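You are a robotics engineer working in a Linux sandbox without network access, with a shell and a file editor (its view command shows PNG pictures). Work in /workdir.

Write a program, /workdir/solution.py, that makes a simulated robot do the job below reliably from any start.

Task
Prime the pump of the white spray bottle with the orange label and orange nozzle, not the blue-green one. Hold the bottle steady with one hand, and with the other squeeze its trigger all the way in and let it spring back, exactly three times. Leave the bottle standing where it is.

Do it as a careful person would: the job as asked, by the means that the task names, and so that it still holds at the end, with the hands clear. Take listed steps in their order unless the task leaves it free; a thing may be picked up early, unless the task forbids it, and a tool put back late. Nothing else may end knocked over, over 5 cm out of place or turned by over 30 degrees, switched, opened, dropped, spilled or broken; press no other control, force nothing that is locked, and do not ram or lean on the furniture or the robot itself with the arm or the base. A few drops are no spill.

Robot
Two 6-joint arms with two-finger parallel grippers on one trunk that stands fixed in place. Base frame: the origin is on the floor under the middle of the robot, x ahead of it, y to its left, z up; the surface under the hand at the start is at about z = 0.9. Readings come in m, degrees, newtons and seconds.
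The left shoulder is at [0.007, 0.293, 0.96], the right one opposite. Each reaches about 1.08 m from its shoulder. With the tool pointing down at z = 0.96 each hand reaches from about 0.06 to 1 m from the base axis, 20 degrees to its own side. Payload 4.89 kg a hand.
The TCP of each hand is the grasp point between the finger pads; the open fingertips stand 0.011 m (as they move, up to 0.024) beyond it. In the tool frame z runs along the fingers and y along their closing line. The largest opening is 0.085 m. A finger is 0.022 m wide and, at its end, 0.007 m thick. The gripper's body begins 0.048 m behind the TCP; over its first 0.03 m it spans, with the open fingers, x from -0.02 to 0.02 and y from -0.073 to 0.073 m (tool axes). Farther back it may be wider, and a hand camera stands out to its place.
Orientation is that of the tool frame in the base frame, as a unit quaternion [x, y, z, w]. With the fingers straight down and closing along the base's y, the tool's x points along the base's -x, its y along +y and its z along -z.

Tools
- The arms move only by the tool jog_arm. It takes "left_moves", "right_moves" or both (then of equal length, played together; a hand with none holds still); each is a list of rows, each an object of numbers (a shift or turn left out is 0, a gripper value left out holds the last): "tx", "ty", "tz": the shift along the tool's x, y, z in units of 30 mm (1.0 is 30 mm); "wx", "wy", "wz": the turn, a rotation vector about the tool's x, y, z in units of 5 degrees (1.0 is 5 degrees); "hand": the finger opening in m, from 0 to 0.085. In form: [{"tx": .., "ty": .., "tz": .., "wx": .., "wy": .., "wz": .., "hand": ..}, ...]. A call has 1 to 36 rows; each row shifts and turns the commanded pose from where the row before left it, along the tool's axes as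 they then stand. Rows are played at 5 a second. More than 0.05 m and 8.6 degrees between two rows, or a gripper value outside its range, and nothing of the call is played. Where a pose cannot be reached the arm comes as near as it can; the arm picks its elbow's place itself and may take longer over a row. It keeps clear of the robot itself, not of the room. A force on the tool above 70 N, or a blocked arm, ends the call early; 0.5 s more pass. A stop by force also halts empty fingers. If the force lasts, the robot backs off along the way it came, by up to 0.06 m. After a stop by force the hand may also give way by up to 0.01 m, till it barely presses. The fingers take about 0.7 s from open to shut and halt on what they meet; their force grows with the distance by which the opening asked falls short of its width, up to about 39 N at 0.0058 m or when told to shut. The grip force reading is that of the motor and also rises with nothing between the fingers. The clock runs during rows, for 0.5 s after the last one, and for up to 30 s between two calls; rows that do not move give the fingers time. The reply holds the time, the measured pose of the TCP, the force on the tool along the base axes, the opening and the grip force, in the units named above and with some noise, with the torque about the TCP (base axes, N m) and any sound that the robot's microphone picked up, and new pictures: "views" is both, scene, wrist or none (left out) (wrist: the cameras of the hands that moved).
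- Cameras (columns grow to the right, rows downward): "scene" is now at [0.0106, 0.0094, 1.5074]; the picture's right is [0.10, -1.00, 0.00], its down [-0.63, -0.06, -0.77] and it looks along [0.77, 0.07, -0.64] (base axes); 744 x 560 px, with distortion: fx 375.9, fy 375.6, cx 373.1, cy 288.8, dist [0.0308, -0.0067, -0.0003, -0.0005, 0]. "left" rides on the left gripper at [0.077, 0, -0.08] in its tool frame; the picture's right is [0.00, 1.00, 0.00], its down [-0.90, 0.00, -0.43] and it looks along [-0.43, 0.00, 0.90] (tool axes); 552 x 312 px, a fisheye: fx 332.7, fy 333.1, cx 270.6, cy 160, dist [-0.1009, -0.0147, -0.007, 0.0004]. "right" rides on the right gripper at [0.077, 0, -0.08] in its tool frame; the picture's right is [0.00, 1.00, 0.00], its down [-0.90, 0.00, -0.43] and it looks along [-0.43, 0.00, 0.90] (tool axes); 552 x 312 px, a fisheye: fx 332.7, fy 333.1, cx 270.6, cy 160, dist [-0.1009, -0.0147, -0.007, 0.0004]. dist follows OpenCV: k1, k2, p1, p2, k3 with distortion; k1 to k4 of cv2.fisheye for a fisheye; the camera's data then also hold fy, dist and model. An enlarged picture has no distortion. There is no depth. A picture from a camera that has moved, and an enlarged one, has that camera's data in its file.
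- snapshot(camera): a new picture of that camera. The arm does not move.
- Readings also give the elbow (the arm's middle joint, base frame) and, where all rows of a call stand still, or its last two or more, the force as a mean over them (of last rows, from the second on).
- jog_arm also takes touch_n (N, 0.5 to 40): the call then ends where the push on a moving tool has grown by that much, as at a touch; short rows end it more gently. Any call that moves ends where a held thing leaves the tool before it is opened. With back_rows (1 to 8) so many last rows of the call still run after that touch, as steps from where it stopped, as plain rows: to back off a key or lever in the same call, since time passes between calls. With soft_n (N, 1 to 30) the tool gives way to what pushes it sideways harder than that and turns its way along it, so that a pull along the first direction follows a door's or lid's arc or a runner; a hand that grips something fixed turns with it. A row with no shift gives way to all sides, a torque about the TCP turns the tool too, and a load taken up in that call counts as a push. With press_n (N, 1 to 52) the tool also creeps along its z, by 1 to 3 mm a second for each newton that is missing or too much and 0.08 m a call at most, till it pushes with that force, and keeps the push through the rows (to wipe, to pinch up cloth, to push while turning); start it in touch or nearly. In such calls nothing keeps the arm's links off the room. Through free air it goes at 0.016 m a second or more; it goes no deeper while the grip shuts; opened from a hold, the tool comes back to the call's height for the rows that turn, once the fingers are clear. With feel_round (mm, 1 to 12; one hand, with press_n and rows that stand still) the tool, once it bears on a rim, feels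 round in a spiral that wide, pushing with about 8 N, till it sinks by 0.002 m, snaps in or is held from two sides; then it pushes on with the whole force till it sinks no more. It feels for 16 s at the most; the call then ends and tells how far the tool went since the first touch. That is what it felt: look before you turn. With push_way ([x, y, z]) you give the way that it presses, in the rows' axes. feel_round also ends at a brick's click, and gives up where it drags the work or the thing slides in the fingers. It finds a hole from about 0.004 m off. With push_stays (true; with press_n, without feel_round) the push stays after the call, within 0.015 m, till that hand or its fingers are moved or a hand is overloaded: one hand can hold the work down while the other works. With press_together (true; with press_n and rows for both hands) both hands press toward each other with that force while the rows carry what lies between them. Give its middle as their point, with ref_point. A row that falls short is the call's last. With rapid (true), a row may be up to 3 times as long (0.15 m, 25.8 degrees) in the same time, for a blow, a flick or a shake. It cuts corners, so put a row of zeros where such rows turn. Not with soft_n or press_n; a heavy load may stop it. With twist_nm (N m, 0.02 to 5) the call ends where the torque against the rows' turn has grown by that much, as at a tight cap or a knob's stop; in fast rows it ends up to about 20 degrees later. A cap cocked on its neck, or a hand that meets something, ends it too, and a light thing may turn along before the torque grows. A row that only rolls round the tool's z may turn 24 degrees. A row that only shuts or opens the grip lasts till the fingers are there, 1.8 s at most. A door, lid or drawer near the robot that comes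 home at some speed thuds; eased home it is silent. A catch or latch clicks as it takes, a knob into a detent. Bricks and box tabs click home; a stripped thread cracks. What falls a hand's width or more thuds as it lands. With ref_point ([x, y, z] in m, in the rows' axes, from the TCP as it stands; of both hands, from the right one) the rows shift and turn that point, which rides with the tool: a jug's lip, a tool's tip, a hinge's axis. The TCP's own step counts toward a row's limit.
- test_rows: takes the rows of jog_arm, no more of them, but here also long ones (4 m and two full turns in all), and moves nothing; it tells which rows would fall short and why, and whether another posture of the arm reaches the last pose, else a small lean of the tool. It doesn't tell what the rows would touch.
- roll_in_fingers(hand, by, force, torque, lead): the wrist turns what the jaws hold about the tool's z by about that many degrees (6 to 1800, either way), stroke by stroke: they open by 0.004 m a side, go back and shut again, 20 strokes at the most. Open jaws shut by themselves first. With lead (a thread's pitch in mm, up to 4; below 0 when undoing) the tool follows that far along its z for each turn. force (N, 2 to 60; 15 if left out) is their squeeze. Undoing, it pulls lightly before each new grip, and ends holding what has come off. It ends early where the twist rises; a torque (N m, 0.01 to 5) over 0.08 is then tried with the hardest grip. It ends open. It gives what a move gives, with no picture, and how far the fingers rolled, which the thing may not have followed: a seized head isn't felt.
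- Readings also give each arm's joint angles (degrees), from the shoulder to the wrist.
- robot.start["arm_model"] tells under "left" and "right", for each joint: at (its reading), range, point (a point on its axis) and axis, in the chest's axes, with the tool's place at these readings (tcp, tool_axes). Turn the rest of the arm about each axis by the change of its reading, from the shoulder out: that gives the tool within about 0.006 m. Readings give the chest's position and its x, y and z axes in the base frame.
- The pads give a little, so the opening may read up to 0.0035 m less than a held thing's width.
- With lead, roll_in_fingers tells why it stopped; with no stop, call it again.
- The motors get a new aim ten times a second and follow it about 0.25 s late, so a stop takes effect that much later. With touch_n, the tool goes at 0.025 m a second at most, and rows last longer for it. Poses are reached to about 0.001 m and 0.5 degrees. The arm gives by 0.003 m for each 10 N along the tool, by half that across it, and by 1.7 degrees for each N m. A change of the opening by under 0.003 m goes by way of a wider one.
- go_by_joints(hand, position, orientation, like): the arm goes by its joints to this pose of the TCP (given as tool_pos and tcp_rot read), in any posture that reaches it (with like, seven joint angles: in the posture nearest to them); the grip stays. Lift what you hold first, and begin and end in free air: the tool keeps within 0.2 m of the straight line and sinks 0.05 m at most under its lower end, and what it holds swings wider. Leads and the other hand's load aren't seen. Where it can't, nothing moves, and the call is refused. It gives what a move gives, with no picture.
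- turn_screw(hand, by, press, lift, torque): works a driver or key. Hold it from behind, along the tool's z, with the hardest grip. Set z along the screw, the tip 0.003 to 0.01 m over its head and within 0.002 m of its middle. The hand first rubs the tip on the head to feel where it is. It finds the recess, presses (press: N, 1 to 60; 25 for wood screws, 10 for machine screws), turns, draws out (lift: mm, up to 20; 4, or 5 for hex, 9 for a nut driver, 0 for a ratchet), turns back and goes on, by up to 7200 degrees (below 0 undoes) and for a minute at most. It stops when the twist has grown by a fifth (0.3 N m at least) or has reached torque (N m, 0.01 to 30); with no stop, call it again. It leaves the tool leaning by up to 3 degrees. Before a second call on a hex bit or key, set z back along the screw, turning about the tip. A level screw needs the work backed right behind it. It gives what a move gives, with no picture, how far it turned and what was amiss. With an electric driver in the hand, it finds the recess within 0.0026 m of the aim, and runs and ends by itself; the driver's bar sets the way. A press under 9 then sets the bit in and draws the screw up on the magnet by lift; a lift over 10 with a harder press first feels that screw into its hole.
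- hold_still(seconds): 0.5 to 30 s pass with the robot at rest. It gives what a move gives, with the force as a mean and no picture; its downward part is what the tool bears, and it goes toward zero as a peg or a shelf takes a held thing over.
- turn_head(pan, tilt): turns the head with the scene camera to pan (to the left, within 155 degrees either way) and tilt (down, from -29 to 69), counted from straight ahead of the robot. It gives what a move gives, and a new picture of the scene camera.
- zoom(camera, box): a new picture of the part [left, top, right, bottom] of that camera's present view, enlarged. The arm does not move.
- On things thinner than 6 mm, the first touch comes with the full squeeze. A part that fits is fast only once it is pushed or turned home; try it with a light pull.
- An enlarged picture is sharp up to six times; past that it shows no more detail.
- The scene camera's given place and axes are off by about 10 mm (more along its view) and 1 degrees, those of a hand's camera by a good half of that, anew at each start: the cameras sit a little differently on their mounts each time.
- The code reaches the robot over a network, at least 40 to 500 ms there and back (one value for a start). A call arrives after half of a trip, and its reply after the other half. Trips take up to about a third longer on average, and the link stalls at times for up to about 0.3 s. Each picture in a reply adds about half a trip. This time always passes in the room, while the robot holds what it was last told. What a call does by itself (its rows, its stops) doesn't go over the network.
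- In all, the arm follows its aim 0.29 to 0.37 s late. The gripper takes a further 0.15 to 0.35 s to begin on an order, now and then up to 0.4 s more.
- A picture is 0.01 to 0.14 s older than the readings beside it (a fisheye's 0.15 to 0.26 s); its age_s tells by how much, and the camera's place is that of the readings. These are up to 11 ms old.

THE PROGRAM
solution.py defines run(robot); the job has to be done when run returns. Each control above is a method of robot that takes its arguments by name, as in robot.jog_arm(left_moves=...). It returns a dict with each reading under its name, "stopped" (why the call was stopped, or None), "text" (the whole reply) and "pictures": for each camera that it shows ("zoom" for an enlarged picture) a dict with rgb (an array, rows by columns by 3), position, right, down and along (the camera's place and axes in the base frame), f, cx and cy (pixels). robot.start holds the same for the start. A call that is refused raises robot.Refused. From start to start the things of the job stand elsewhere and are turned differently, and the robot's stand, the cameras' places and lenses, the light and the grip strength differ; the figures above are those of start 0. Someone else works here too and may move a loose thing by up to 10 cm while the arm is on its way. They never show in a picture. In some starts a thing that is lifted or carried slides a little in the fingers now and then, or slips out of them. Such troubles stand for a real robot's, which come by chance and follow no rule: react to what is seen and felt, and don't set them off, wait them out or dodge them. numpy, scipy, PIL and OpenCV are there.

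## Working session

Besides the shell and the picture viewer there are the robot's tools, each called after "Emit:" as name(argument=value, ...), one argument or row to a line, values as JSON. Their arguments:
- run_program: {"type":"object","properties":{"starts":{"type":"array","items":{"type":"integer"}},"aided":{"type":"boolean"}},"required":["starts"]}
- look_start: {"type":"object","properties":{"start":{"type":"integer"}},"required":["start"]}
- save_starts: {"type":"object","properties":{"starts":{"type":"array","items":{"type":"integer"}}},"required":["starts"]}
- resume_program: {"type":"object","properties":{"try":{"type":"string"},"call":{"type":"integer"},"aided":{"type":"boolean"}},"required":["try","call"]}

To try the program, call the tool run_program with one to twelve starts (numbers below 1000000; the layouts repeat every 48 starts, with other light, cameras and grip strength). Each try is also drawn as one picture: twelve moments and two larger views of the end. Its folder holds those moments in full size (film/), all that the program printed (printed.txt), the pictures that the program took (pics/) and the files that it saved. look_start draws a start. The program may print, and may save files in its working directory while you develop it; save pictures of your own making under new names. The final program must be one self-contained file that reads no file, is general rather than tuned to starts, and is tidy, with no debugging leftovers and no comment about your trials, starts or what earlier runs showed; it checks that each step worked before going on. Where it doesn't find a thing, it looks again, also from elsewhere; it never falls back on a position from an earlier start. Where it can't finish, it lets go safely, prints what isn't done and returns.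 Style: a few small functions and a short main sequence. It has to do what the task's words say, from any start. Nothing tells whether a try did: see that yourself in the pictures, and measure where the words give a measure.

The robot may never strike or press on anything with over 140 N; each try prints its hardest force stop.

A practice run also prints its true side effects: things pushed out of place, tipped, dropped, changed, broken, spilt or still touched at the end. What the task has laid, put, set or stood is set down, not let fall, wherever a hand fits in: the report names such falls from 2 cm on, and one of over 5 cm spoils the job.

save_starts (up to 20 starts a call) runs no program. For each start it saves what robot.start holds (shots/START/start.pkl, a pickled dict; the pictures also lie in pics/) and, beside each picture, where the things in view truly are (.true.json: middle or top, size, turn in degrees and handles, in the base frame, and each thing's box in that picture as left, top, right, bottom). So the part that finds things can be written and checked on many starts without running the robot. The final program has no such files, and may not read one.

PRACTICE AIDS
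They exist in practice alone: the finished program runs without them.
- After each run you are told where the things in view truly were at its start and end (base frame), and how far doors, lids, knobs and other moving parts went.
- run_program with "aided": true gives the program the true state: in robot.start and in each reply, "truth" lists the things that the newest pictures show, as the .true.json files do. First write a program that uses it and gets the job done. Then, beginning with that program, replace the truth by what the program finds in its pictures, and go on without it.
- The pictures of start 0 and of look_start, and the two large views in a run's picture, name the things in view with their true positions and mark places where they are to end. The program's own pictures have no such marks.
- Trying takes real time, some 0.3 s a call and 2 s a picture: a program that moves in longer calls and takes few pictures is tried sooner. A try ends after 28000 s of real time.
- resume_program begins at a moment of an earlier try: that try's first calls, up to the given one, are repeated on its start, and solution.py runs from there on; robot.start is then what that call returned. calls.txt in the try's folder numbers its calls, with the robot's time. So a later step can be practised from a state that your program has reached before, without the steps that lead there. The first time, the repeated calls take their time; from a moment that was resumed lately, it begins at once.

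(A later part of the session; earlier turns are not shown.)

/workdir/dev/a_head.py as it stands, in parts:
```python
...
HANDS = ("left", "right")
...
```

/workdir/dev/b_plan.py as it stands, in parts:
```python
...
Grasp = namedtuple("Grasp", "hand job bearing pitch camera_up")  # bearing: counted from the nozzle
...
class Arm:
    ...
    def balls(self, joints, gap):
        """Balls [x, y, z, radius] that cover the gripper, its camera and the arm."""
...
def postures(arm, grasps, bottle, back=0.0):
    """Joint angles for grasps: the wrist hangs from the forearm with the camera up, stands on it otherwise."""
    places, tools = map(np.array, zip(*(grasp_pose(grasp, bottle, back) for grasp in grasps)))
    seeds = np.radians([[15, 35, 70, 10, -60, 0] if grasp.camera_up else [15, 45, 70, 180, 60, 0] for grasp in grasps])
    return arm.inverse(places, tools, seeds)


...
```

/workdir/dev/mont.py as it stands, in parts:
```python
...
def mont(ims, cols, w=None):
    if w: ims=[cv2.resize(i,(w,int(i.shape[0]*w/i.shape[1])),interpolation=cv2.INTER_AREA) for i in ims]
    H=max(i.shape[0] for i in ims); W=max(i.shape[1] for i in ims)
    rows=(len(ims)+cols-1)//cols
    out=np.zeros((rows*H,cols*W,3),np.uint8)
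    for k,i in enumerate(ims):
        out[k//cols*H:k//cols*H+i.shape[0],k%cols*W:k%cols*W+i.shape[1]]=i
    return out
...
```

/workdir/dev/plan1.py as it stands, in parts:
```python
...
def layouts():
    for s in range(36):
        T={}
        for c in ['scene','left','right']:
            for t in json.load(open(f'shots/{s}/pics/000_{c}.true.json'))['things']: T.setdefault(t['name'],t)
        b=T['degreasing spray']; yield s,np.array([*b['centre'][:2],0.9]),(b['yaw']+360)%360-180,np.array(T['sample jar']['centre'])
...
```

```bash
cd /workdir; ls . dev runs; cat dev/a_head.py dev/b_plan.py
```

```text
.:
dev
pics
runs
shots
solution.py
start0

dev:
a_head.py
b_plan.py
c_move.py
d_truth.py
e1.py
e2.py
e3.py
e4.py
e5.py
e6.py
kin.py
lib.py
lst.py
lst2.py
m1.png
m2.png
mont.py
plan0.py
plan1.py
r.png
r2.png
rect.py
t1.py
t2.py
t3.py
t4.py
top.py

runs:
003_start4
004_start20
005_start6
006_start6
007_start6
008_start20
009_start34
009_start6
"""Prime the orange spray bottle: one hand holds its body, the other squeezes its trigger three times.

A bottle pose is [x, y, z, heading]: the foot of its neck's axis and the way its nozzle points.
The bottle's own frame has x along the nozzle and z up. Lengths are in m, angles in radians.
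"""
from collections import namedtuple
from itertools import product

import cv2
import numpy as np
from scipy.optimize import least_squares, minimize
from scipy.spatial.transform import Rotation

HANDS = ("left", "right")
STROKES = 3
UP = np.array([0.0, 0.0, 1.0])
BENCH = 0.9             # height of the work surface
CLUTTER = 0.1           # the arms stay this far above it, over the small things that stand on it
SHELVING = 1.0          # tall things may stand beyond this x
OPEN = 0.085            # finger opening
HOLD_HEIGHT = 0.155     # the bottle's waist
SQUEEZE_HEIGHT = 0.205  # the lower half of the trigger, opposite the collar
COLLAR_RADIUS = 0.016
LOOKOUT = 0.2           # distance from which the hands look at the bottle


class Trouble(Exception):
    """A step did not work."""


def turn_z(angle):
    return Rotation.from_euler("z", angle).as_matrix()


def placed(points, bottle):
    """Points of the bottle's frame, in the base frame."""
    return np.asarray(points) @ turn_z(bottle[3]).T + bottle[:3]


# ---------------------------------------------------------------- planning

Grasp = namedtuple("Grasp", "hand job bearing pitch camera_up")  # bearing: counted from the nozzle
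JOINTS = [0, 1, 3, 4, 5, 6]
HEAD_BALLS = np.array([[0.05, 0, 0.258, 0.012], [0.03, 0, 0.255, 0.017], [0.01, 0, 0.252, 0.018],
                       [-0.012, 0, 0.251, 0.018], [-0.032, 0, 0.237, 0.013], [0.04, 0, 0.228, 0.009]])


class Arm:
    """Kinematics of one arm, for many postures at once."""

    def __init__(self, start, hand):
        model, chest = start["arm_model"][hand], np.array(start["chest axes"])
        self.home, self.limits = np.radians(model["at"])[JOINTS], np.radians(model["range"])[JOINTS].T
        self.points = np.array(model["point"])[JOINTS] @ chest + start["chest position"]
        self.axes = np.array(model["axis"])[JOINTS] @ chest
        self.tcp = np.array(model["tcp"]) @ chest + start["chest position"]
        self.tool = (np.array(model["tool_axes"]) @ chest).T

    def forward(self, joints):
        """The tool's place and axes, and a point and the axis of each joint."""
        turn, shift, points, axes = np.tile(np.eye(3), (len(joints), 1, 1)), 0, [], []
        for point, axis, angle in zip(self.points, self.axes, (joints - self.home).T):
            points.append(turn @ point + shift)
            axes.append(turn @ axis)
            turn = turn @ Rotation.from_rotvec(np.outer(angle, axis)).as_matrix()
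            shift = points[-1] - turn @ point
        return turn @ self.tcp + shift, turn @ self.tool, np.stack(points, 1), np.stack(axes, 1)

    def inverse(self, places, tools, joints):
        """Joint angles for these tool poses, starting from `joints`, and which of them are sound."""
        for _ in range(40):
            place, tool, points, axes = self.forward(joints)
            twist = Rotation.from_matrix(tools @ tool.transpose(0, 2, 1)).as_rotvec()
            miss = np.hstack([places - place, 0.3 * twist])
            rates = np.concatenate([np.cross(axes, place[:, None] - points), 0.3 * axes], 2)
            step = np.linalg.solve(rates @ rates.transpose(0, 2, 1) + 1e-4 * np.eye(6), rates @ miss[..., None])[..., 0]
            joints = np.clip(joints + step / np.maximum(1, 3 * abs(step).max(1, keepdims=True)), *self.limits)
        bent = (joints[:, 2] > np.radians(10)) & (abs(joints[:, 4]) > np.radians(17))
        return joints, bent & (np.linalg.norm(miss, axis=1) < 0.001)

    def balls(self, joints, gap):
        """Balls [x, y, z, radius] that cover the gripper, its camera and the arm."""
        place, tool, points, axes = self.forward(joints)
        out = 0.2 * (OPEN - gap)
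        finger = [[gap / 2 + 0.007, out + 0.003, 0.011], [gap / 2 + 0.007, out - 0.014, 0.012],
                  [gap / 2 + 0.017, out - 0.036, 0.016], [gap / 4 + 0.042, out - 0.06, 0.015],
                  [0.061, out - 0.082, 0.015], [gap / 4 + 0.007, -0.056, 0.018], [0.018, -0.078, 0.021]]
        grip = np.array([[0, side * y, z, radius] for y, z, radius in finger for side in (1, -1)]
                        + [[0.079, 0, -0.094, 0.019], [0.05, 0, -0.107, 0.01], [-0.036, 0, -0.095, 0.025]]
                        + [[0, 0, z, 0.042] for z in np.arange(-0.125, -0.28, -0.03)])
        elbow, forearm, wrist = points[:, 2], points[:, 3], points[:, 4]
        knuckle = points[:, 5] + 0.1 * tool[:, :, 2] * -1
        chain = [elbow, forearm, wrist, knuckle]
        links = [a + (b - a) * t for a, b in zip(chain, chain[1:]) for t in np.arange(0, 1, 0.2)]
        centres = np.hstack([grip[:, :3] @ tool.transpose(0, 2, 1) + place[:, None], np.stack(links, 1)])
        radii = np.r_[grip[:, 3], [0.052] * len(links)]
        return np.dstack([centres, np.tile(radii, (len(joints), 1))])


def clearance(some, others):
    """The narrowest gap between two sets of balls."""
    a, b = some[..., :, None, :], others[..., None, :, :]
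    return (np.linalg.norm(a[..., :3] - b[..., :3], axis=-1) - a[..., 3] - b[..., 3]).min((-1, -2))


def grasp_pose(grasp, bottle, back=0.0):
    """The TCP's place and axes for a grasp, or `back` short of it; far back, it is high enough to see the head."""
    level = np.array([np.cos(grasp.bearing), np.sin(grasp.bearing), 0])
    across = np.cross(level, UP) * (1 if grasp.camera_up else -1)
    along = level * np.cos(grasp.pitch) - UP * np.sin(grasp.pitch)
    if grasp.job == "hold":
        place = HOLD_HEIGHT * UP - 0.005 * along
    else:
        forward = across * np.sign(across[0])
        place = SQUEEZE_HEIGHT * UP + forward * (0.0195 * forward[0] - 0.008) + level * (0.019 * level[0] - 0.004)
    place = place - back * level
    if back >= LOOKOUT:
        place[2] = 0.26
    return placed(place, bottle), turn_z(bottle[3]) @ np.column_stack([np.cross(across, along), across, along])


def postures(arm, grasps, bottle, back=0.0):
    """Joint angles for grasps: the wrist hangs from the forearm with the camera up, stands on it otherwise."""
    places, tools = map(np.array, zip(*(grasp_pose(grasp, bottle, back) for grasp in grasps)))
    seeds = np.radians([[15, 35, 70, 10, -60, 0] if grasp.camera_up else [15, 45, 70, 180, 60, 0] for grasp in grasps])
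    return arm.inverse(places, tools, seeds)


def options(arm, hand, job, bottle):
    """The grasps that this arm can make for a job, with their balls and what they cost."""
    if job == "hold":
        bearings, styles, gap = range(0, 360, 6), [(0, True), (6, True), (22, False)], 0.055
    else:
        bearings, styles, gap = [b + s for b in (90, 270) for s in range(-30, 31, 5)], [(0, True), (10, True), (20, False)], OPEN
    grasps = [Grasp(hand, job, np.radians(b), np.radians(pitch), up) for b, (pitch, up) in product(bearings, styles)
              if np.cos(np.radians(b) + bottle[3]) > -0.2]
    joints, sound = postures(arm, grasps, bottle)
    for back in (LOOKOUT / 2, LOOKOUT):
        sound &= postures(arm, grasps, bottle, back)[1]
    balls = arm.balls(joints, gap)
    over_bench = balls[..., 0] > 0.5
    sound &= np.where(over_bench, balls[..., 2] - balls[..., 3], 9).min(1) > bottle[2] + CLUTTER - 0.007
    sound &= clearance(balls[:, 14:], np.c_[placed(HEAD_BALLS[:, :3], bottle), HEAD_BALLS[:, 3]]) > 0.006
    depth = (balls[..., 0] + balls[..., 3]).max(1)
    sound &= depth < max(SHELVING, bottle[0] + 0.08)
    bearing = np.array([grasp.bearing for grasp in grasps])
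    slant = np.sin(bearing) / 0.6 if job == "hold" else np.cos(bearing) / 0.22
    cost = slant ** 2 + (0.4 / joints[:, 2]) ** 2 + (0.35 / joints[:, 4]) ** 2 + 60 * np.maximum(0, depth - SHELVING)
    return [(grasps[i], balls[i], cost[i]) for i in np.flatnonzero(sound)]


def make_plan(arms, bottle):
    """The cheapest pair of grasps (hold, squeeze) that leaves room between the two hands."""
    best, plan = np.inf, None
    for holder, squeezer in (HANDS, HANDS[::-1]):
        holds = options(arms[holder], holder, "hold", bottle)
        for (hold, hold_balls, hold_cost), (squeeze, balls, cost) in product(
                holds, options(arms[squeezer], squeezer, "squeeze", bottle)):
            if hold_cost + cost < best:
                room = clearance(hold_balls, balls)
                total = hold_cost + cost + (max(0, 0.022 - room) / 0.008) ** 2
                if room > 0.005 and total < best:
                    best, plan = total, (hold, squeeze)
    if plan is None:
        raise Trouble("the two hands cannot both reach the bottle")
    return plan
```

```bash
cd /workdir; cat dev/c_move.py dev/d_truth.py dev/e6.py dev/t4.py dev/plan0.py
```

```text
# ---------------------------------------------------------------- moving

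class Rig:
    """The robot and its latest readings."""

    def __init__(self, robot):
        self.robot, self.now = robot, dict(robot.start)
        self.arms = {hand: Arm(robot.start, hand) for hand in HANDS}

    def do(self, control, **arguments):
        try:
            reply = getattr(self.robot, control)(**arguments)
        except self.robot.Refused as refusal:
            raise Trouble(f"{control} was refused: {refusal}")
        self.now.update(reply)
        if reply.get("stopped"):
            raise Trouble(f"{control} was stopped: {reply['stopped']}")
        return reply

    def pose(self, hand):
        return np.array(self.now[hand + "_tool_pos"]), Rotation.from_quat(self.now[hand + "_tcp_rot"]).as_matrix()

    def joints(self, hand):
        return np.radians(self.now[hand + "_joint angles"])[JOINTS]

    def gap(self, hand):
        return self.now[hand + "_finger_gap"]


def follow(rig, hand, poses, **guard):
    """Take the TCP through closely spaced poses, and check that it arrives."""
    rows = []
    for (here, axes), (there, new_axes) in zip([rig.pose(hand)] + poses, poses):
        turn = Rotation.from_matrix(axes.T @ new_axes).as_rotvec(degrees=True)
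        rows.append(dict(zip(("tx", "ty", "tz", "wx", "wy", "wz"), np.r_[(there - here) @ axes / 0.03, turn / 5].tolist())))
    for first in range(0, len(rows), 36):
        rig.do("jog_arm", **{hand + "_moves": rows[first:first + 36]}, **guard)
    if np.linalg.norm(rig.pose(hand)[0] - poses[-1][0]) > 0.004:
        raise Trouble(f"the {hand} hand did not reach its place")


def glide(rig, hand, place, tool, step=0.02, **guard):
    """Move the TCP in a straight line."""
    here, axes = rig.pose(hand)
    turn = Rotation.from_matrix(axes.T @ tool).as_rotvec()
    shares = np.linspace(0, 1, 2 + int(max(np.linalg.norm(place - here) / step, np.linalg.norm(turn) / 0.08)))[1:]
    follow(rig, hand, [(here + (place - here) * s, axes @ Rotation.from_rotvec(turn * s).as_matrix()) for s in shares], **guard)


def swing(rig, hand, joints):
    """Move the arm evenly by its joints to a posture with the wrist on the same side."""
    change = joints - rig.joints(hand)
    steps = 2 + int(abs(change) @ [1.0, 1.0, 0.8, 0.45, 0.45, 0.35] / 0.042)
    places, tools = rig.arms[hand].forward(np.linspace(rig.joints(hand), joints, steps)[1:])[:2]
    follow(rig, hand, list(zip(places, tools)))


def set_fingers(rig, hand, gaps):
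    """Take the fingers through these openings and let them settle; returns the reply."""
    return rig.do("jog_arm", **{hand + "_moves": [{"hand": gap} for gap in gaps] + [{}] * 4})


def parking_posture(rig, hand, camera_up):
    """High up, back and to the side: clear of the bench and of the scene camera's view."""
    side = 1 if hand == "left" else -1
    tool = turn_z(-0.5 * side) @ Rotation.from_euler("y", 90 if camera_up else 150, degrees=True).as_matrix()
    tool = tool @ turn_z(np.pi) if camera_up else tool
    seed = np.radians([[0, 0, 90, 0, -60, 0] if camera_up else [0, 0, 90, 120, 80, 0]])
    return rig.arms[hand].inverse(np.array([[0.5, 0.28 * side, 1.33]]), tool[None], seed)[0][0]


def park(rig, hand, camera_up=None):
    """Bring the hand to its parking place, and there turn its wrist over if asked."""
    is_up = rig.joints(hand)[4] < 0
    swing(rig, hand, parking_posture(rig, hand, is_up))
    if camera_up not in (None, is_up):
        joints = parking_posture(rig, hand, camera_up)
        place, tool = (value[0] for value in rig.arms[hand].forward(joints[None])[:2])
        rig.do("go_by_joints", hand=hand, position=place.tolist(), like=np.insert(np.degrees(joints), 2, 0).tolist(),
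               orientation=Rotation.from_matrix(tool).as_quat().tolist())


def go_to_lookout(rig, grasp, bottle):
    if (rig.joints(grasp.hand)[4] < 0) != grasp.camera_up:
        park(rig, grasp.hand, grasp.camera_up)
    swing(rig, grasp.hand, postures(rig.arms[grasp.hand], [grasp], bottle, LOOKOUT)[0][0])

np.set_printoptions(precision=4,suppress=True,linewidth=160)
def true_bottle(s):
    T={t['name']:t for t in s['truth']}
    if 'degreasing spray' not in T: return None,T
    b=T['degreasing spray']; az=np.radians(b['yaw']+180)
    return np.array([b['centre'][0]-0.003*np.cos(az),b['centre'][1]-0.003*np.sin(az),0.9,az]),T
def state(rig,tag,hold=None,sq=None):
    b,T=true_bottle(rig.now)
    s='%s t=%.1f '%(tag,rig.now['time_s'])
    if b is not None:
        t=T['degreasing spray']; s+=f"{t['centre']} yaw {t['yaw']} tilt {t['tilt']} trig {T.get('degreasing spray trigger',{}).get('now')}"
    for g in (hold,sq):
        if g: R=rig.pose(g.hand)[1]; s+=f" | {g.job} gap {rig.gap(g.hand)} grip {rig.now[g.hand+'_grasp_force']} F {np.round(R.T@rig.now[g.hand+'_wrist_force'],1)}"
    print(s,[l for l in rig.now['text'].split('\n') if 'heard' in l])
def run(robot):
    rig=Rig(robot); b,T=true_bottle(robot.start)
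    for h in HANDS:
        p,R=rig.pose(h); glide(rig,h,np.r_[p[:2],1.3],R,step=0.04); park(rig,h); print(h,rig.pose(h),np.degrees(rig.joints(h)))
    hold,sq=make_plan(rig.arms,b); print(hold,sq)
    sq=sq._replace(pitch=np.radians(20),camera_up=False)
    for g in (hold,sq): go_to_lookout(rig,g,b)
    rig.do('snapshot',camera=sq.hand); state(rig,'lookout'); b,T=true_bottle(rig.now)
    glide(rig,hold.hand,*grasp_pose(hold,b,0.1)); glide(rig,hold.hand,*grasp_pose(hold,b),touch_n=5)
    set_fingers(rig,hold.hand,[0.07,0.06,0.05,0.04,0.0]); state(rig,'held',hold,sq)
    out=np.sign(np.sin(sq.bearing-hold.bearing))
    for d in (0,15,25,35,42):
        g=sq._replace(bearing=np.round(sq.bearing/(np.pi/2))*np.pi/2+out*np.radians(d))
        b,T=true_bottle(rig.now)
        glide(rig,g.hand,*grasp_pose(g,b,0.1)); glide(rig,g.hand,*grasp_pose(g,b),touch_n=5)
        rig.do('snapshot',camera=sq.hand); state(rig,'in %d'%np.degrees(g.bearing),hold,sq)
        set_fingers(rig,g.hand,[0.07,0.063,0.056,0.049,0.042,0.03]); state(rig,'  squeezed',hold,sq)
        rig.do('snapshot',camera=sq.hand)
        set_fingers(rig,g.hand,[0.052,0.06,0.07,0.085]); state(rig,'  released',hold,sq)
        glide(rig,g.hand,*grasp_pose(g,b,0.1))
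import sys,time,pickle; sys.path.insert(0,'dev')
exec(open('dev/a_head.py').read()+open('dev/b_plan.py').read())
import plan0, plan1
s0=plan1.s0; arms={h:Arm(s0,h) for h in HANDS}
H50,S85,S50=plan0.hand(0.05),plan0.hand(0.085),plan0.hand(0.05)
def report(tag,bottle):
    t=time.time()
    try: hold,sq=make_plan(arms,bottle)
    except Trouble: print(tag,np.round(bottle[:2],3),round(np.degrees(bottle[3])),'NO PLAN'); return None
    put=lambda P,pr:np.vstack(P)@pr[1].T+pr[0]
    c=min(plan0.dist(put(H50,grasp_pose(hold,bottle)),put(S,grasp_pose(sq,bottle))) for S in (S85,S50))
    w=lambda a:int(round((np.degrees(a)+180)%360-180))
    d=lambda g:f"{g.hand[0]} az{w(g.bearing+bottle[3]):4d} b{w(g.bearing):4d} p{w(g.pitch):2d}{'F' if g.camera_up else 'N'} el{np.degrees(postures(arms[g.hand],[g],bottle)[0][0,2]):4.0f} j5{np.degrees(postures(arms[g.hand],[g],bottle)[0][0,4]):4.0f}"
    print(tag,np.round(bottle[:2],2),w(bottle[3]),'| hold',d(hold),'| sq',d(sq),'| clr %.0f'%(1000*c),'%.1fs'%(time.time()-t))
    return hold,sq
if __name__=='__main__':
    a=arms['left']; p,T,P,A=a.forward(a.home[None]); print(P,p)
    for s,o,noz,j in plan1.layouts(): report(s,np.r_[o,np.radians(noz)])
import sys; sys.path.insert(0,'dev')
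from kin import *; import pickle, json, itertools
from scipy.spatial import cKDTree
np.set_printoptions(precision=3,suppress=True,linewidth=150)
Z=np.array([0,0,1.])
def box(c,h,R=np.eye(3),d=0.005):
    ax=[np.linspace(-a,a,max(2,int(2*a/d)+1)) for a in h]
    G=np.stack(np.meshgrid(*ax),-1).reshape(-1,3)
    G=G[(np.abs(np.abs(G)-h)<1e-9).any(1)]
    return G@R.T+c
def link(a,b,hw,ht):
    a,b=np.array([0,*a]),np.array([0,*b]); z=(b-a)/np.linalg.norm(b-a); x=np.array([1.,0,0])
    return box((a+b)/2,[hw,ht,np.linalg.norm(b-a)/2+ht*.7],np.stack([x,np.cross(z,x),z],1))
def cyl(r,z0,z1):
    t,z=np.meshgrid(np.arange(0,6.28,0.13),np.arange(z0,z1+1e-6,0.006)); return np.stack([r*np.cos(t),r*np.sin(t),z],-1).reshape(-1,3)
def hand(g):
    y=0.037-(0.085-g)/2; adv=np.sqrt(0.0575**2-y*y)-0.044
    pads=[];rest=[]
    for s in (1,-1):
        pads.append(box([0,s*(g/2+0.0067),-0.0075+adv],[0.011,0.0067,0.0187]))
        k=(s*(g/2+0.008),-0.032+adv); o=(s*(g/2+0.024),-0.038+adv)
        rest+= [link((s*0.013,-0.076),k,0.0195,0.006),link(k,o,0.0135,0.007),link(o,(s*0.062,-0.085+adv),0.0135,0.0065),link((s*.03,-.082),(s*0.062,-0.085+adv),0.007,0.006)]
    rest+=[box([0,0,-0.073],[0.015,0.025,0.025]),cyl(0.0378,-0.25,-0.097),box([-0.041,0,-0.0965],[0.014,0.017,0.0175])]
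    Rc=Rot.from_rotvec([0,-0.445,0]).as_matrix()
    rest+=[box([0.079,0,-0.094],[0.0125,0.0135,0.012],Rc),box([0.052,0,-0.107],[0.018,0.005,0.005],Rc)]
    return np.vstack(pads),np.vstack(rest)
HEAD=np.vstack([box([0.008,0,0.252],[0.036,0.012,0.017]),box([-0.034,0,0.24],[0.007,0.012,0.018]),box([-0.024,0,0.24],[0.005,0.012,0.012]),box([0.051,0,0.258],[0.007,0.009,0.009])])
TRIG=box([0.042,0,0.22],[0.005,0.007,0.021])
def body():
    P=[]
    for z in np.arange(0.06,0.225,0.005):
        a=np.interp(z,[0.09,0.11,0.134,0.16,0.18,0.204,0.205],[.052,.048,.037,.024,.0135,.0135,.016]); b=np.interp(z,[0.09,0.11,0.134,0.16,0.18,0.204,0.205],[.029,.027,.023,.018,.0135,.0135,.016])
        t=np.arange(0,6.28,0.15); P.append(np.stack([a*np.cos(t),b*np.sin(t),0*t+z],1))
    return np.vstack(P)
BODY=body()
def hold_pose(az,pitch,up,z=0.145):
    R=frame(az,pitch,up); return np.array([0,0,z])-0.008*R[:,2],R
def sq_pose(az,pitch,up,z=0.207):
    R=frame(az,pitch,up); c=R[:,1]*np.sign(R[0,1]); t=np.array([0.041,0,0]); zz=frame(az,0,up)[:,2]
    lo,hi=sorted([0,t@zz])
    return np.array([0,0,z])+c*((t@c-0.016)/2)+zz*(hi+lo)/2+0.000*zz,R
def dist(A,B): return cKDTree(A).query(B)[0].min()
if __name__=='__main__':
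    put=lambda P,pr:P@pr[1].T+pr[0]
    H46,H85,S80,S52=hand(0.047),hand(0.085),hand(0.08),hand(0.052)
    print('squeeze clearance to head / bottle body (mm); az 90=straight side; az<90 comes from the tail side')
    for up in (1,-1):
      for p in (0,10,20,30):
        print(up,p,[ (az,int(1000*min(dist(put(np.vstack(S),sq_pose(az,p,up)),HEAD) for S in (S80,S52))),int(1000*dist(put(S52[1],sq_pose(az,p,up)),np.vstack([BODY,TRIG])))) for az in (60,75,90,105,120)])
    print('hold clearance to head+trigger, lowest point')
    for up in (1,-1):
      for p in (0,10,15,20,25,30):
        print(up,p,[ (az,int(1000*dist(put(H46[1],hold_pose(az,p,up)),np.vstack([HEAD,TRIG])))) for az in (0,30,60,90,120,150,180)],put(H46[1],hold_pose(0,p,up))[:,2].min().round(3))
    print('hand-hand: rows hold az (0 from tail, 180 from nozzle; between = squeezer side)')
    azs=(-40,-20,0,20,40,140,160,180,200,220)
    print(azs)
    for hp,hu in [(0,1),(10,1),(25,-1)]:
      for sp,su in [(0,1),(15,1),(20,-1)]:
        for saz in (65,90,115):
            S=put(np.vstack(S80),sq_pose(saz,sp,su)); t=cKDTree(S)
            print((hp,hu),(sp,su),saz,[int(1000*t.query(put(np.vstack(H46),hold_pose(az,hp,hu)))[0].min()) for az in azs])
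```

```bash
cd /workdir; cat dev/rect.py dev/mont.py; sed -n 1,40p dev/plan1.py; ls runs/009_start34 runs/009_start34/pics; cat runs/009_start34/calls.txt | head -30; cat shots/5/pics/000_scene.true.json | head -c 1500
```

```text
import json,cv2,numpy as np,sys
def load(f):
    p={k:(np.array(v) if isinstance(v,list) else v) for k,v in json.load(open(f+'.json')).items()}
    p['rgb']=cv2.imread(f+'.png')[:,:,::-1].copy(); return p
def proj(p,X):
    d=np.asarray(X,float)-p['position']
    x,y,z=d@p['right'],d@p['down'],d@p['along']
    a,b=x/z,y/z
    if p.get('model')=='fisheye':
        r=np.hypot(x,y)+1e-12; t=np.arctan2(r,z); k=p['dist']
        td=t*(1+k[0]*t**2+k[1]*t**4+k[2]*t**6+k[3]*t**8); a,b=x/r*td,y/r*td
    elif p.get('model')=='radial':
        k=p['dist']; r2=a*a+b*b; s=1+k[0]*r2+k[1]*r2**2+k[4]*r2**3
        a,b=a*s+2*k[2]*a*b+k[3]*(r2+2*a*a), b*s+k[2]*(r2+2*b*b)+2*k[3]*a*b
    return np.stack([p['cx']+p['f']*a,p['cy']+p.get('fy',p['f'])*b],-1)
def rect(p,o,e1,e2,r1,r2,s=5000):
    a=np.arange(r1[0],r1[1],1/s); b=np.arange(r2[1],r2[0],-1/s)
    A,B=np.meshgrid(a,b); X=np.array(o)+A[...,None]*np.array(e1)+B[...,None]*np.array(e2)
    uv=proj(p,X).astype(np.float32)
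    im=cv2.remap(p['rgb'][:,:,::-1],uv[...,0],uv[...,1],cv2.INTER_CUBIC)
    ov=im.copy()
    for v in np.arange(np.ceil(r1[0]*100),r1[1]*100):
        x=int((v/100-r1[0])*s); cv2.line(ov,(x,0),(x,im.shape[0]),(0,255,0),1); cv2.putText(im,str(int(v*10)),(x,12),0,0.4,(0,255,255),1);cv2.putText(ov,str(int(v*10)),(x,12),0,0.4,(0,255,255),1)
    for v in np.arange(np.ceil(r2[0]*100),r2[1]*100):
        y=int((r2[1]-v/100)*s); cv2.line(ov,(0,y),(im.shape[1],y),(0,255,0),1); cv2.putText(im,str(int(v*10)),(0,y),0,0.4,(0,255,255),1);cv2.putText(ov,str(int(v*10)),(0,y),0,0.4,(0,255,255),1)
    return cv2.addWeighted(im,0.7,ov,0.3,0)
if __name__=='__main__':
    a=np.radians(86); n=np.array([np.cos(a),np.sin(a),0])
    i1=rect(load('runs/003_start4/pics/001_zoom'),[0.633,-0.146,0.9],n,[0,0,1],(-.08,.08),(-0.03,.3),3000)
    i2=rect(load('runs/003_start4/pics/002_zoom'),[0.633,-0.146,0.9],n,[0,0,1],(-.07,.07),(0.165,.3),7000)
    from mont import mont
    cv2.imwrite('dev/r.png',np.hstack([i1[:945],i2[:945]]))
import sys, cv2, numpy as np
def mont(ims, cols, w=None):
    if w: ims=[cv2.resize(i,(w,int(i.shape[0]*w/i.shape[1])),interpolation=cv2.INTER_AREA) for i in ims]
    H=max(i.shape[0] for i in ims); W=max(i.shape[1] for i in ims)
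    rows=(len(ims)+cols-1)//cols
    out=np.zeros((rows*H,cols*W,3),np.uint8)
    for k,i in enumerate(ims):
        out[k//cols*H:k//cols*H+i.shape[0],k%cols*W:k%cols*W+i.shape[1]]=i
    return out
if __name__=='__main__':
    o=sys.argv[1]; cols=int(sys.argv[2]); w=int(sys.argv[3])
    ims=[]
    for f in sys.argv[4:]:
        i=cv2.imread(f); cv2.putText(i,f[-40:],(5,15),0,0.5,(0,255,255),1); ims.append(i)
    cv2.imwrite(o,mont(ims,cols,w or None))
import sys; sys.path.insert(0,'dev')
from plan0 import *
s0=pickle.load(open('shots/0/start.pkl','rb'))
ARMS={h:Arm(s0,h) for h in ['left','right']}
def aik(h,p,R,flip):
    sg=1 if h=='left' else -1; M=np.array([1,sg,1.])
    z=R[:,2]*M; x=R[:,0]*M; W=p*M-0.242*z; d=W-[0.06,0.42,0.96]; rho=np.hypot(*d[:2])
    th=np.arctan2(d[1],d[0])+np.arcsin(0.127/rho); m=np.array([-np.sin(th),np.cos(th),0]); f=np.array([m[1],-m[0],0])
    k=np.cross(z,m); k*=(-1 if flip else 1)/np.linalg.norm(k)
    w1=d-0.1*k; r=np.hypot(w1@f,w1[2]); c=(r*r-0.425**2-0.392**2)/(2*0.425*0.392)
    slack=0.817-r
    j5=np.degrees(np.arccos(-m@z)); j6=np.degrees(np.arccos(np.clip(-x@k,-1,1)))
    el=np.arccos(np.clip(c,-1,1)); a=np.arctan2(w1[2],w1@f)+el/2
    return dict(slack=slack,j5=j5,j6=j6,w1z=w1[2]+0.06-0.055*abs(k[2])-0.04*np.hypot(*k[:2]),elz=0.06+0.425*np.sin(a),k=k)
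def layouts():
    for s in range(36):
        T={}
        for c in ['scene','left','right']:
            for t in json.load(open(f'shots/{s}/pics/000_{c}.true.json'))['things']: T.setdefault(t['name'],t)
        b=T['degreasing spray']; yield s,np.array([*b['centre'][:2],0.9]),(b['yaw']+360)%360-180,np.array(T['sample jar']['centre'])
def iv(a):
    return (min(a),max(a)) if a else None
if __name__=='__main__':
  print(aik('left',np.array(s0['left_tool_pos']),np.diag([-1,1,-1.]),False))
  for s,o,noz,j in sorted(layouts(),key=lambda l:-l[1][0])[:10]:
    print(s,o,noz,'dist',np.hypot(o[0]-.06,o[1]-.42).round(3),np.hypot(o[0]-.06,o[1]+.42).round(3),'cab',round(j[0]+.32-o[0],3))
    for h in ARMS:
        out={}
        for role,z,opts in [('hold',0.147,[(0,1,1),(5,1,1),(10,1,1),(20,-1,0),(25,-1,0)]),('sq',0.2,[(-10,1,1),(0,1,1),(10,1,1),(10,-1,0),(20,-1,0)])]:
            for p,up,flip in opts:
                ok=[]
                for az in range(-100,101,2):
                    R=frame(az,p,up); r=aik(h,o+z*Z-0.008*R[:,2],R,flip)
                    if r['slack']>0.002 and r['w1z']>0.095 and r['j5']>15: ok.append(az)
                out[role,p,'F' if flip else 'N']=iv(ok)
        print('   ',h,' '.join(f'{k[0]}{k[1]}{k[2]}:{v}' for k,v in out.items() if v))
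runs/009_start34:
calls.txt
film
film.png
pics
printed.txt
solution.py

runs/009_start34/pics:
000_left.json
000_left.png
000_right.json
000_right.png
000_scene.json
000_scene.png
017_right.json
017_right.png
026_right.json
026_right.png
028_right.json
028_right.png
035_right.json
035_right.png
037_right.json
037_right.png
044_right.json
044_right.png
046_right.json
046_right.png
053_right.json
053_right.png
055_right.json
055_right.png
062_right.json
062_right.png
064_right.json
064_right.png
1 1.5 s jog_arm
2 9.6 s jog_arm
3 12.2 s jog_arm
4 13.8 s jog_arm
5 21.9 s jog_arm
6 23.9 s jog_arm
7 25.2 s jog_arm
8 28.4 s go_by_joints
9 35.8 s jog_arm
10 43.9 s jog_arm
11 47.5 s jog_arm
12 47.7 s snapshot
13 50.3 s jog_arm
14 55.1 s jog_arm
15 58.9 s jog_arm
16 61.0 s jog_arm
17 65.8 s jog_arm
18 66.0 s snapshot
19 70.3 s jog_arm
20 70.5 s snapshot
21 74.1 s jog_arm
22 76.1 s jog_arm
23 77.8 s jog_arm
24 82.7 s jog_arm
25 82.9 s snapshot
26 87.0 s jog_arm
27 87.3 s snapshot
28 90.6 s jog_arm
29 92.7 s jog_arm
30 94.1 s jog_arm
{"time_s": 0.0, "things": [{"name": "degreasing spray", "centre": [0.729, -0.061, 1.035], "size": [0.111, 0.058, 0.27], "yaw": 104.0, "tilt": 0, "foot_top_z": [0.9, 1.17], "box": [284, 222, 335, 337]}, {"name": "degreasing spray trigger", "centre": [0.738, -0.097, 1.125], "handles": [[0.739, -0.104, 1.12]], "moves": "turns", "axis": [0.97, 0.25, 0.0], "pivot": [0.737, -0.093, 1.148], "now": -0.0, "shut_open": [0.0, 20.0], "box": [318, 236, 325, 254]}, {"name": "jar lid", "centre": [0.755, -0.21, 0.979], "size": [0.065, 0.064, 0.015], "yaw": -90.0, "tilt": 0, "foot_top_z": [0.971, 0.986], "box": [357, 276, 383, 295]}, {"name": "sample jar", "centre": [0.755, -0.21, 0.941], "size": [0.076, 0.076, 0.083], "yaw": -90.0, "tilt": 0, "foot_top_z": [0.9, 0.983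], "box": [355, 290, 385, 318]}, {"name": "ink pad", "centre": [0.785, 0.25, 0.908], "size": [0.11, 0.144, 0.016], "yaw": -90.0, "tilt": 0, "foot_top_z": [0.9, 0.916], "box": [150, 311, 211, 360]}, {"name": "cardboard box", "centre": [0.755, -0.385, 0.944], "size": [0.151, 0.116, 0.088], "yaw": -95.0, "tilt": 0, "foot_top_z": [0.9, 0.988], "box": [403, 259, 470, 312]}, {"name": "lot card", "centre": [0.735, 0.43, 0.9], "size": [0.127, 0.076, 0.0], "yaw": -88.0, "tilt": 0, "foot_top_z": [0.9, 0.9], "box": [49, 347, 127, 386]}, {"name": "cable tie", "centre": [0.695, -0.553, 0.902], "size": [0.124, 0.007, 0.005], "yaw": -90.0, "tilt": 0, "foot_top_z": [0.9, 0.905], "box": [478, 298, 521, 307]}, {"name": "cable tie", "centre": [0.7
```

View /workdir/runs/009_start34/film.png

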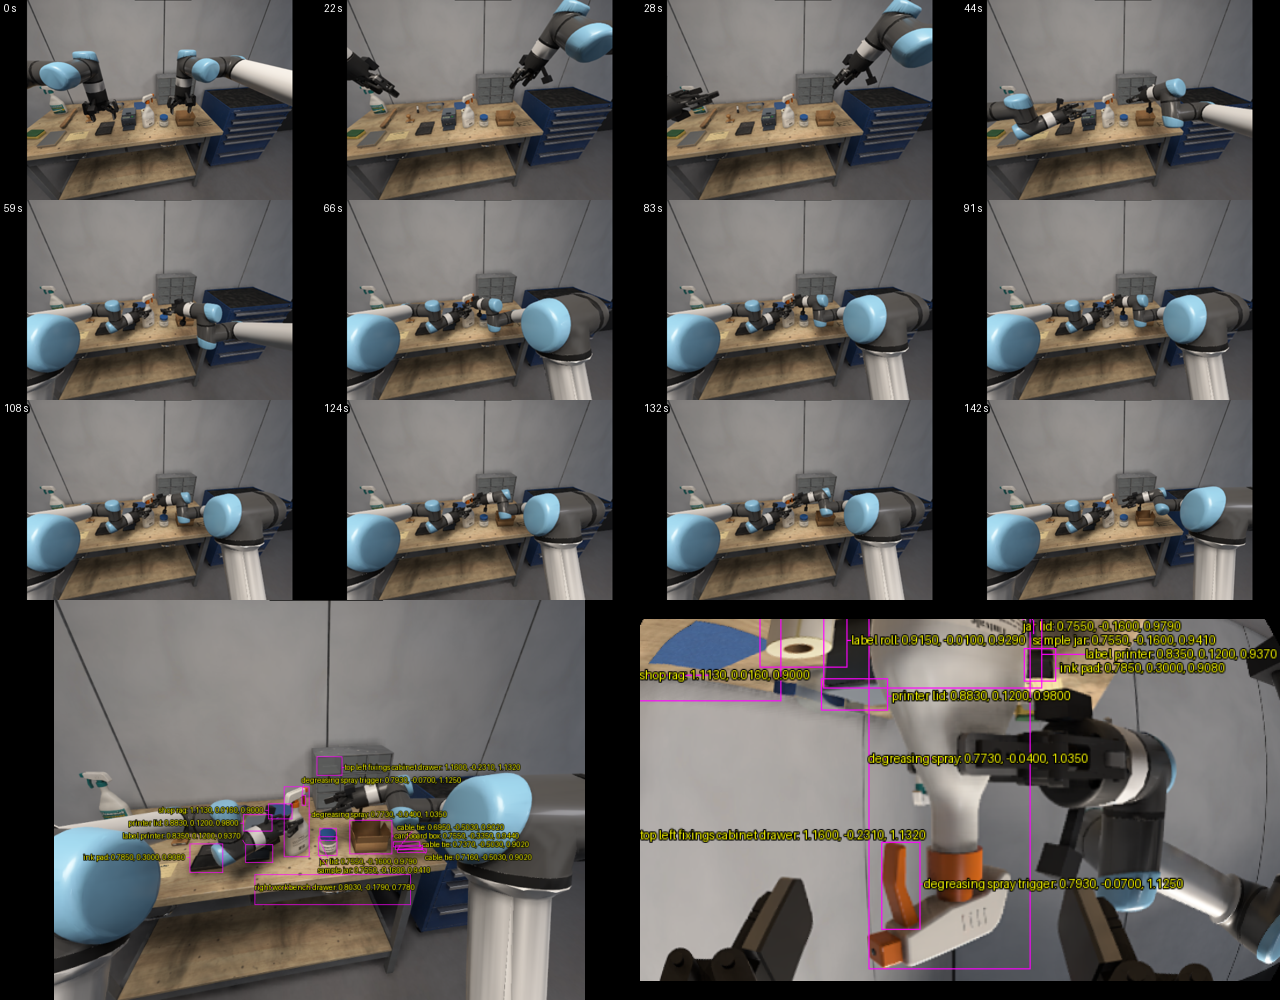

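```bash
cd /workdir; cat > dev/t5.py <<'EOF'
import sys,time,pickle; sys.path.insert(0,'dev')
from t4 import *
L={s:np.r_[o,np.radians(noz)] for s,o,noz,j in plan1.layouts()}
for s in sorted(L,key=lambda s:-L[s][0])[:14]: print(s,np.round(L[s][:2],3),round(np.degrees(L[s][3])))
b=L[20]
for h in HANDS:
  for job,styles in (('hold',[(0,True),(6,True),(12,True),(22,False)]),('squeeze',[(0,True),(10,True),(20,True),(10,False),(20,False)])):
    for p,up in styles:
        gs=[Grasp(h,job,np.radians(az)-b[3],np.radians(p),up) for az in range(-90,91,2)]
        J,ok=postures(arms[h],gs,b)
        ok2=postures(arms[h],gs,b,0.1)[1]; ok3=postures(arms[h],gs,b,0.2)[1]
        az=np.arange(-90,91,2)
        B=arms[h].balls(J,0.055); low=np.where(B[...,0]>0.5,B[...,2]-B[...,3],9).min(1)-0.9
        f=lambda m:(az[m].min(),az[m].max()) if m.any() else None
        print(h,job,p,up,f(ok),f(ok2),f(ok3),'low',f(ok&(low>0.093)))
EOF
python3 dev/t5.py
```

```text
20 [ 0.995 -0.098] -88
7 [ 0.981 -0.134] -173
1 [ 0.958 -0.123] -52
26 [ 0.946 -0.108] 12
28 [ 0.944 -0.112] 133
10 [ 0.889 -0.045] 114
30 [ 0.883 -0.141] -53
2 [ 0.87  -0.135] 155
23 [ 0.855 -0.037] 13
6 [ 0.851 -0.023] 122
15 [ 0.848 -0.196] 135
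16 [ 0.835 -0.211] 53
14 [ 0.829 -0.018] 30
3 [ 0.815 -0.166] -65
left hold 0 True None (np.int64(-62), np.int64(4)) (np.int64(-66), np.int64(8)) low None
left hold 6 True None (np.int64(-56), np.int64(-2)) (np.int64(-62), np.int64(4)) low None
left hold 12 True None (np.int64(-50), np.int64(-6)) (np.int64(-56), np.int64(0)) low None
left hold 22 False (np.int64(-52), np.int64(-10)) (np.int64(-78), np.int64(16)) (np.int64(-80), np.int64(20)) low (np.int64(-52), np.int64(-10))
left squeeze 0 True None (np.int64(-56), np.int64(-2)) (np.int64(-64), np.int64(6)) low None
left squeeze 10 True None (np.int64(-44), np.int64(-14)) (np.int64(-56), np.int64(0)) low None
left squeeze 20 True None None (np.int64(-48), np.int64(-8)) low None
left squeeze 10 False (np.int64(-34), np.int64(-24)) (np.int64(-70), np.int64(10)) (np.int64(-74), np.int64(18)) low (np.int64(-32), np.int64(-24))
left squeeze 20 False (np.int64(-34), np.int64(-24)) (np.int64(-74), np.int64(12)) (np.int64(-80), np.int64(20)) low (np.int64(-34), np.int64(-24))
right hold 0 True (np.int64(-16), np.int64(54)) (np.int64(-28), np.int64(62)) (np.int64(-28), np.int64(56)) low (np.int64(-16), np.int64(54))
right hold 6 True (np.int64(-10), np.int64(46)) (np.int64(-24), np.int64(60)) (np.int64(-24), np.int64(58)) low (np.int64(-10), np.int64(46))
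right hold 12 True (np.int64(0), np.int64(36)) (np.int64(-20), np.int64(56)) (np.int64(-20), np.int64(56)) low (np.int64(0), np.int64(36))
right hold 22 False (np.int64(-36), np.int64(80)) (np.int64(-44), np.int64(82)) (np.int64(-42), np.int64(78)) low (np.int64(-36), np.int64(80))
right squeeze 0 True (np.int64(-12), np.int64(52)) (np.int64(-26), np.int64(62)) (np.int64(-30), np.int64(56)) low (np.int64(-12), np.int64(52))
right squeeze 10 True (np.int64(2), np.int64(34)) (np.int64(-20), np.int64(56)) (np.int64(-22), np.int64(58)) low (np.int64(2), np.int64(34))
right squeeze 20 True None (np.int64(-12), np.int64(48)) (np.int64(-18), np.int64(52)) low None
right squeeze 10 False (np.int64(-28), np.int64(72)) (np.int64(-40), np.int64(64)) (np.int64(-44), np.int64(58)) low (np.int64(-28), np.int64(72))
right squeeze 20 False (np.int64(-32), np.int64(80)) (np.int64(-42), np.int64(82)) (np.int64(-44), np.int64(78)) low (np.int64(-32), np.int64(80))
```

```bash
cd /workdir; python3 - <<'EOF'
import cv2,numpy as np,sys
sys.path.insert(0,'dev')
from mont import mont
ims=[]
for s in (0,3,7,12,18,25):
    for h in ('left','right'):
        i=cv2.imread(f'shots/{s}/pics/000_{h}.png'); ims.append(i[170:312])
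cv2.imwrite('dev/m1.png',mont(ims,2))
i=cv2.imread('shots/0/pics/000_left.png'); j=cv2.imread('runs/009_start34/pics/026_right.png')
cv2.imwrite('dev/m2.png',np.vstack([cv2.resize(i[170:312],None,fx=2.4,fy=2.4,interpolation=cv2.INTER_CUBIC),cv2.resize(j,None,fx=2.4,fy=2.4,interpolation=cv2.INTER_CUBIC)]))
EOF
```

```text
(no output)
```

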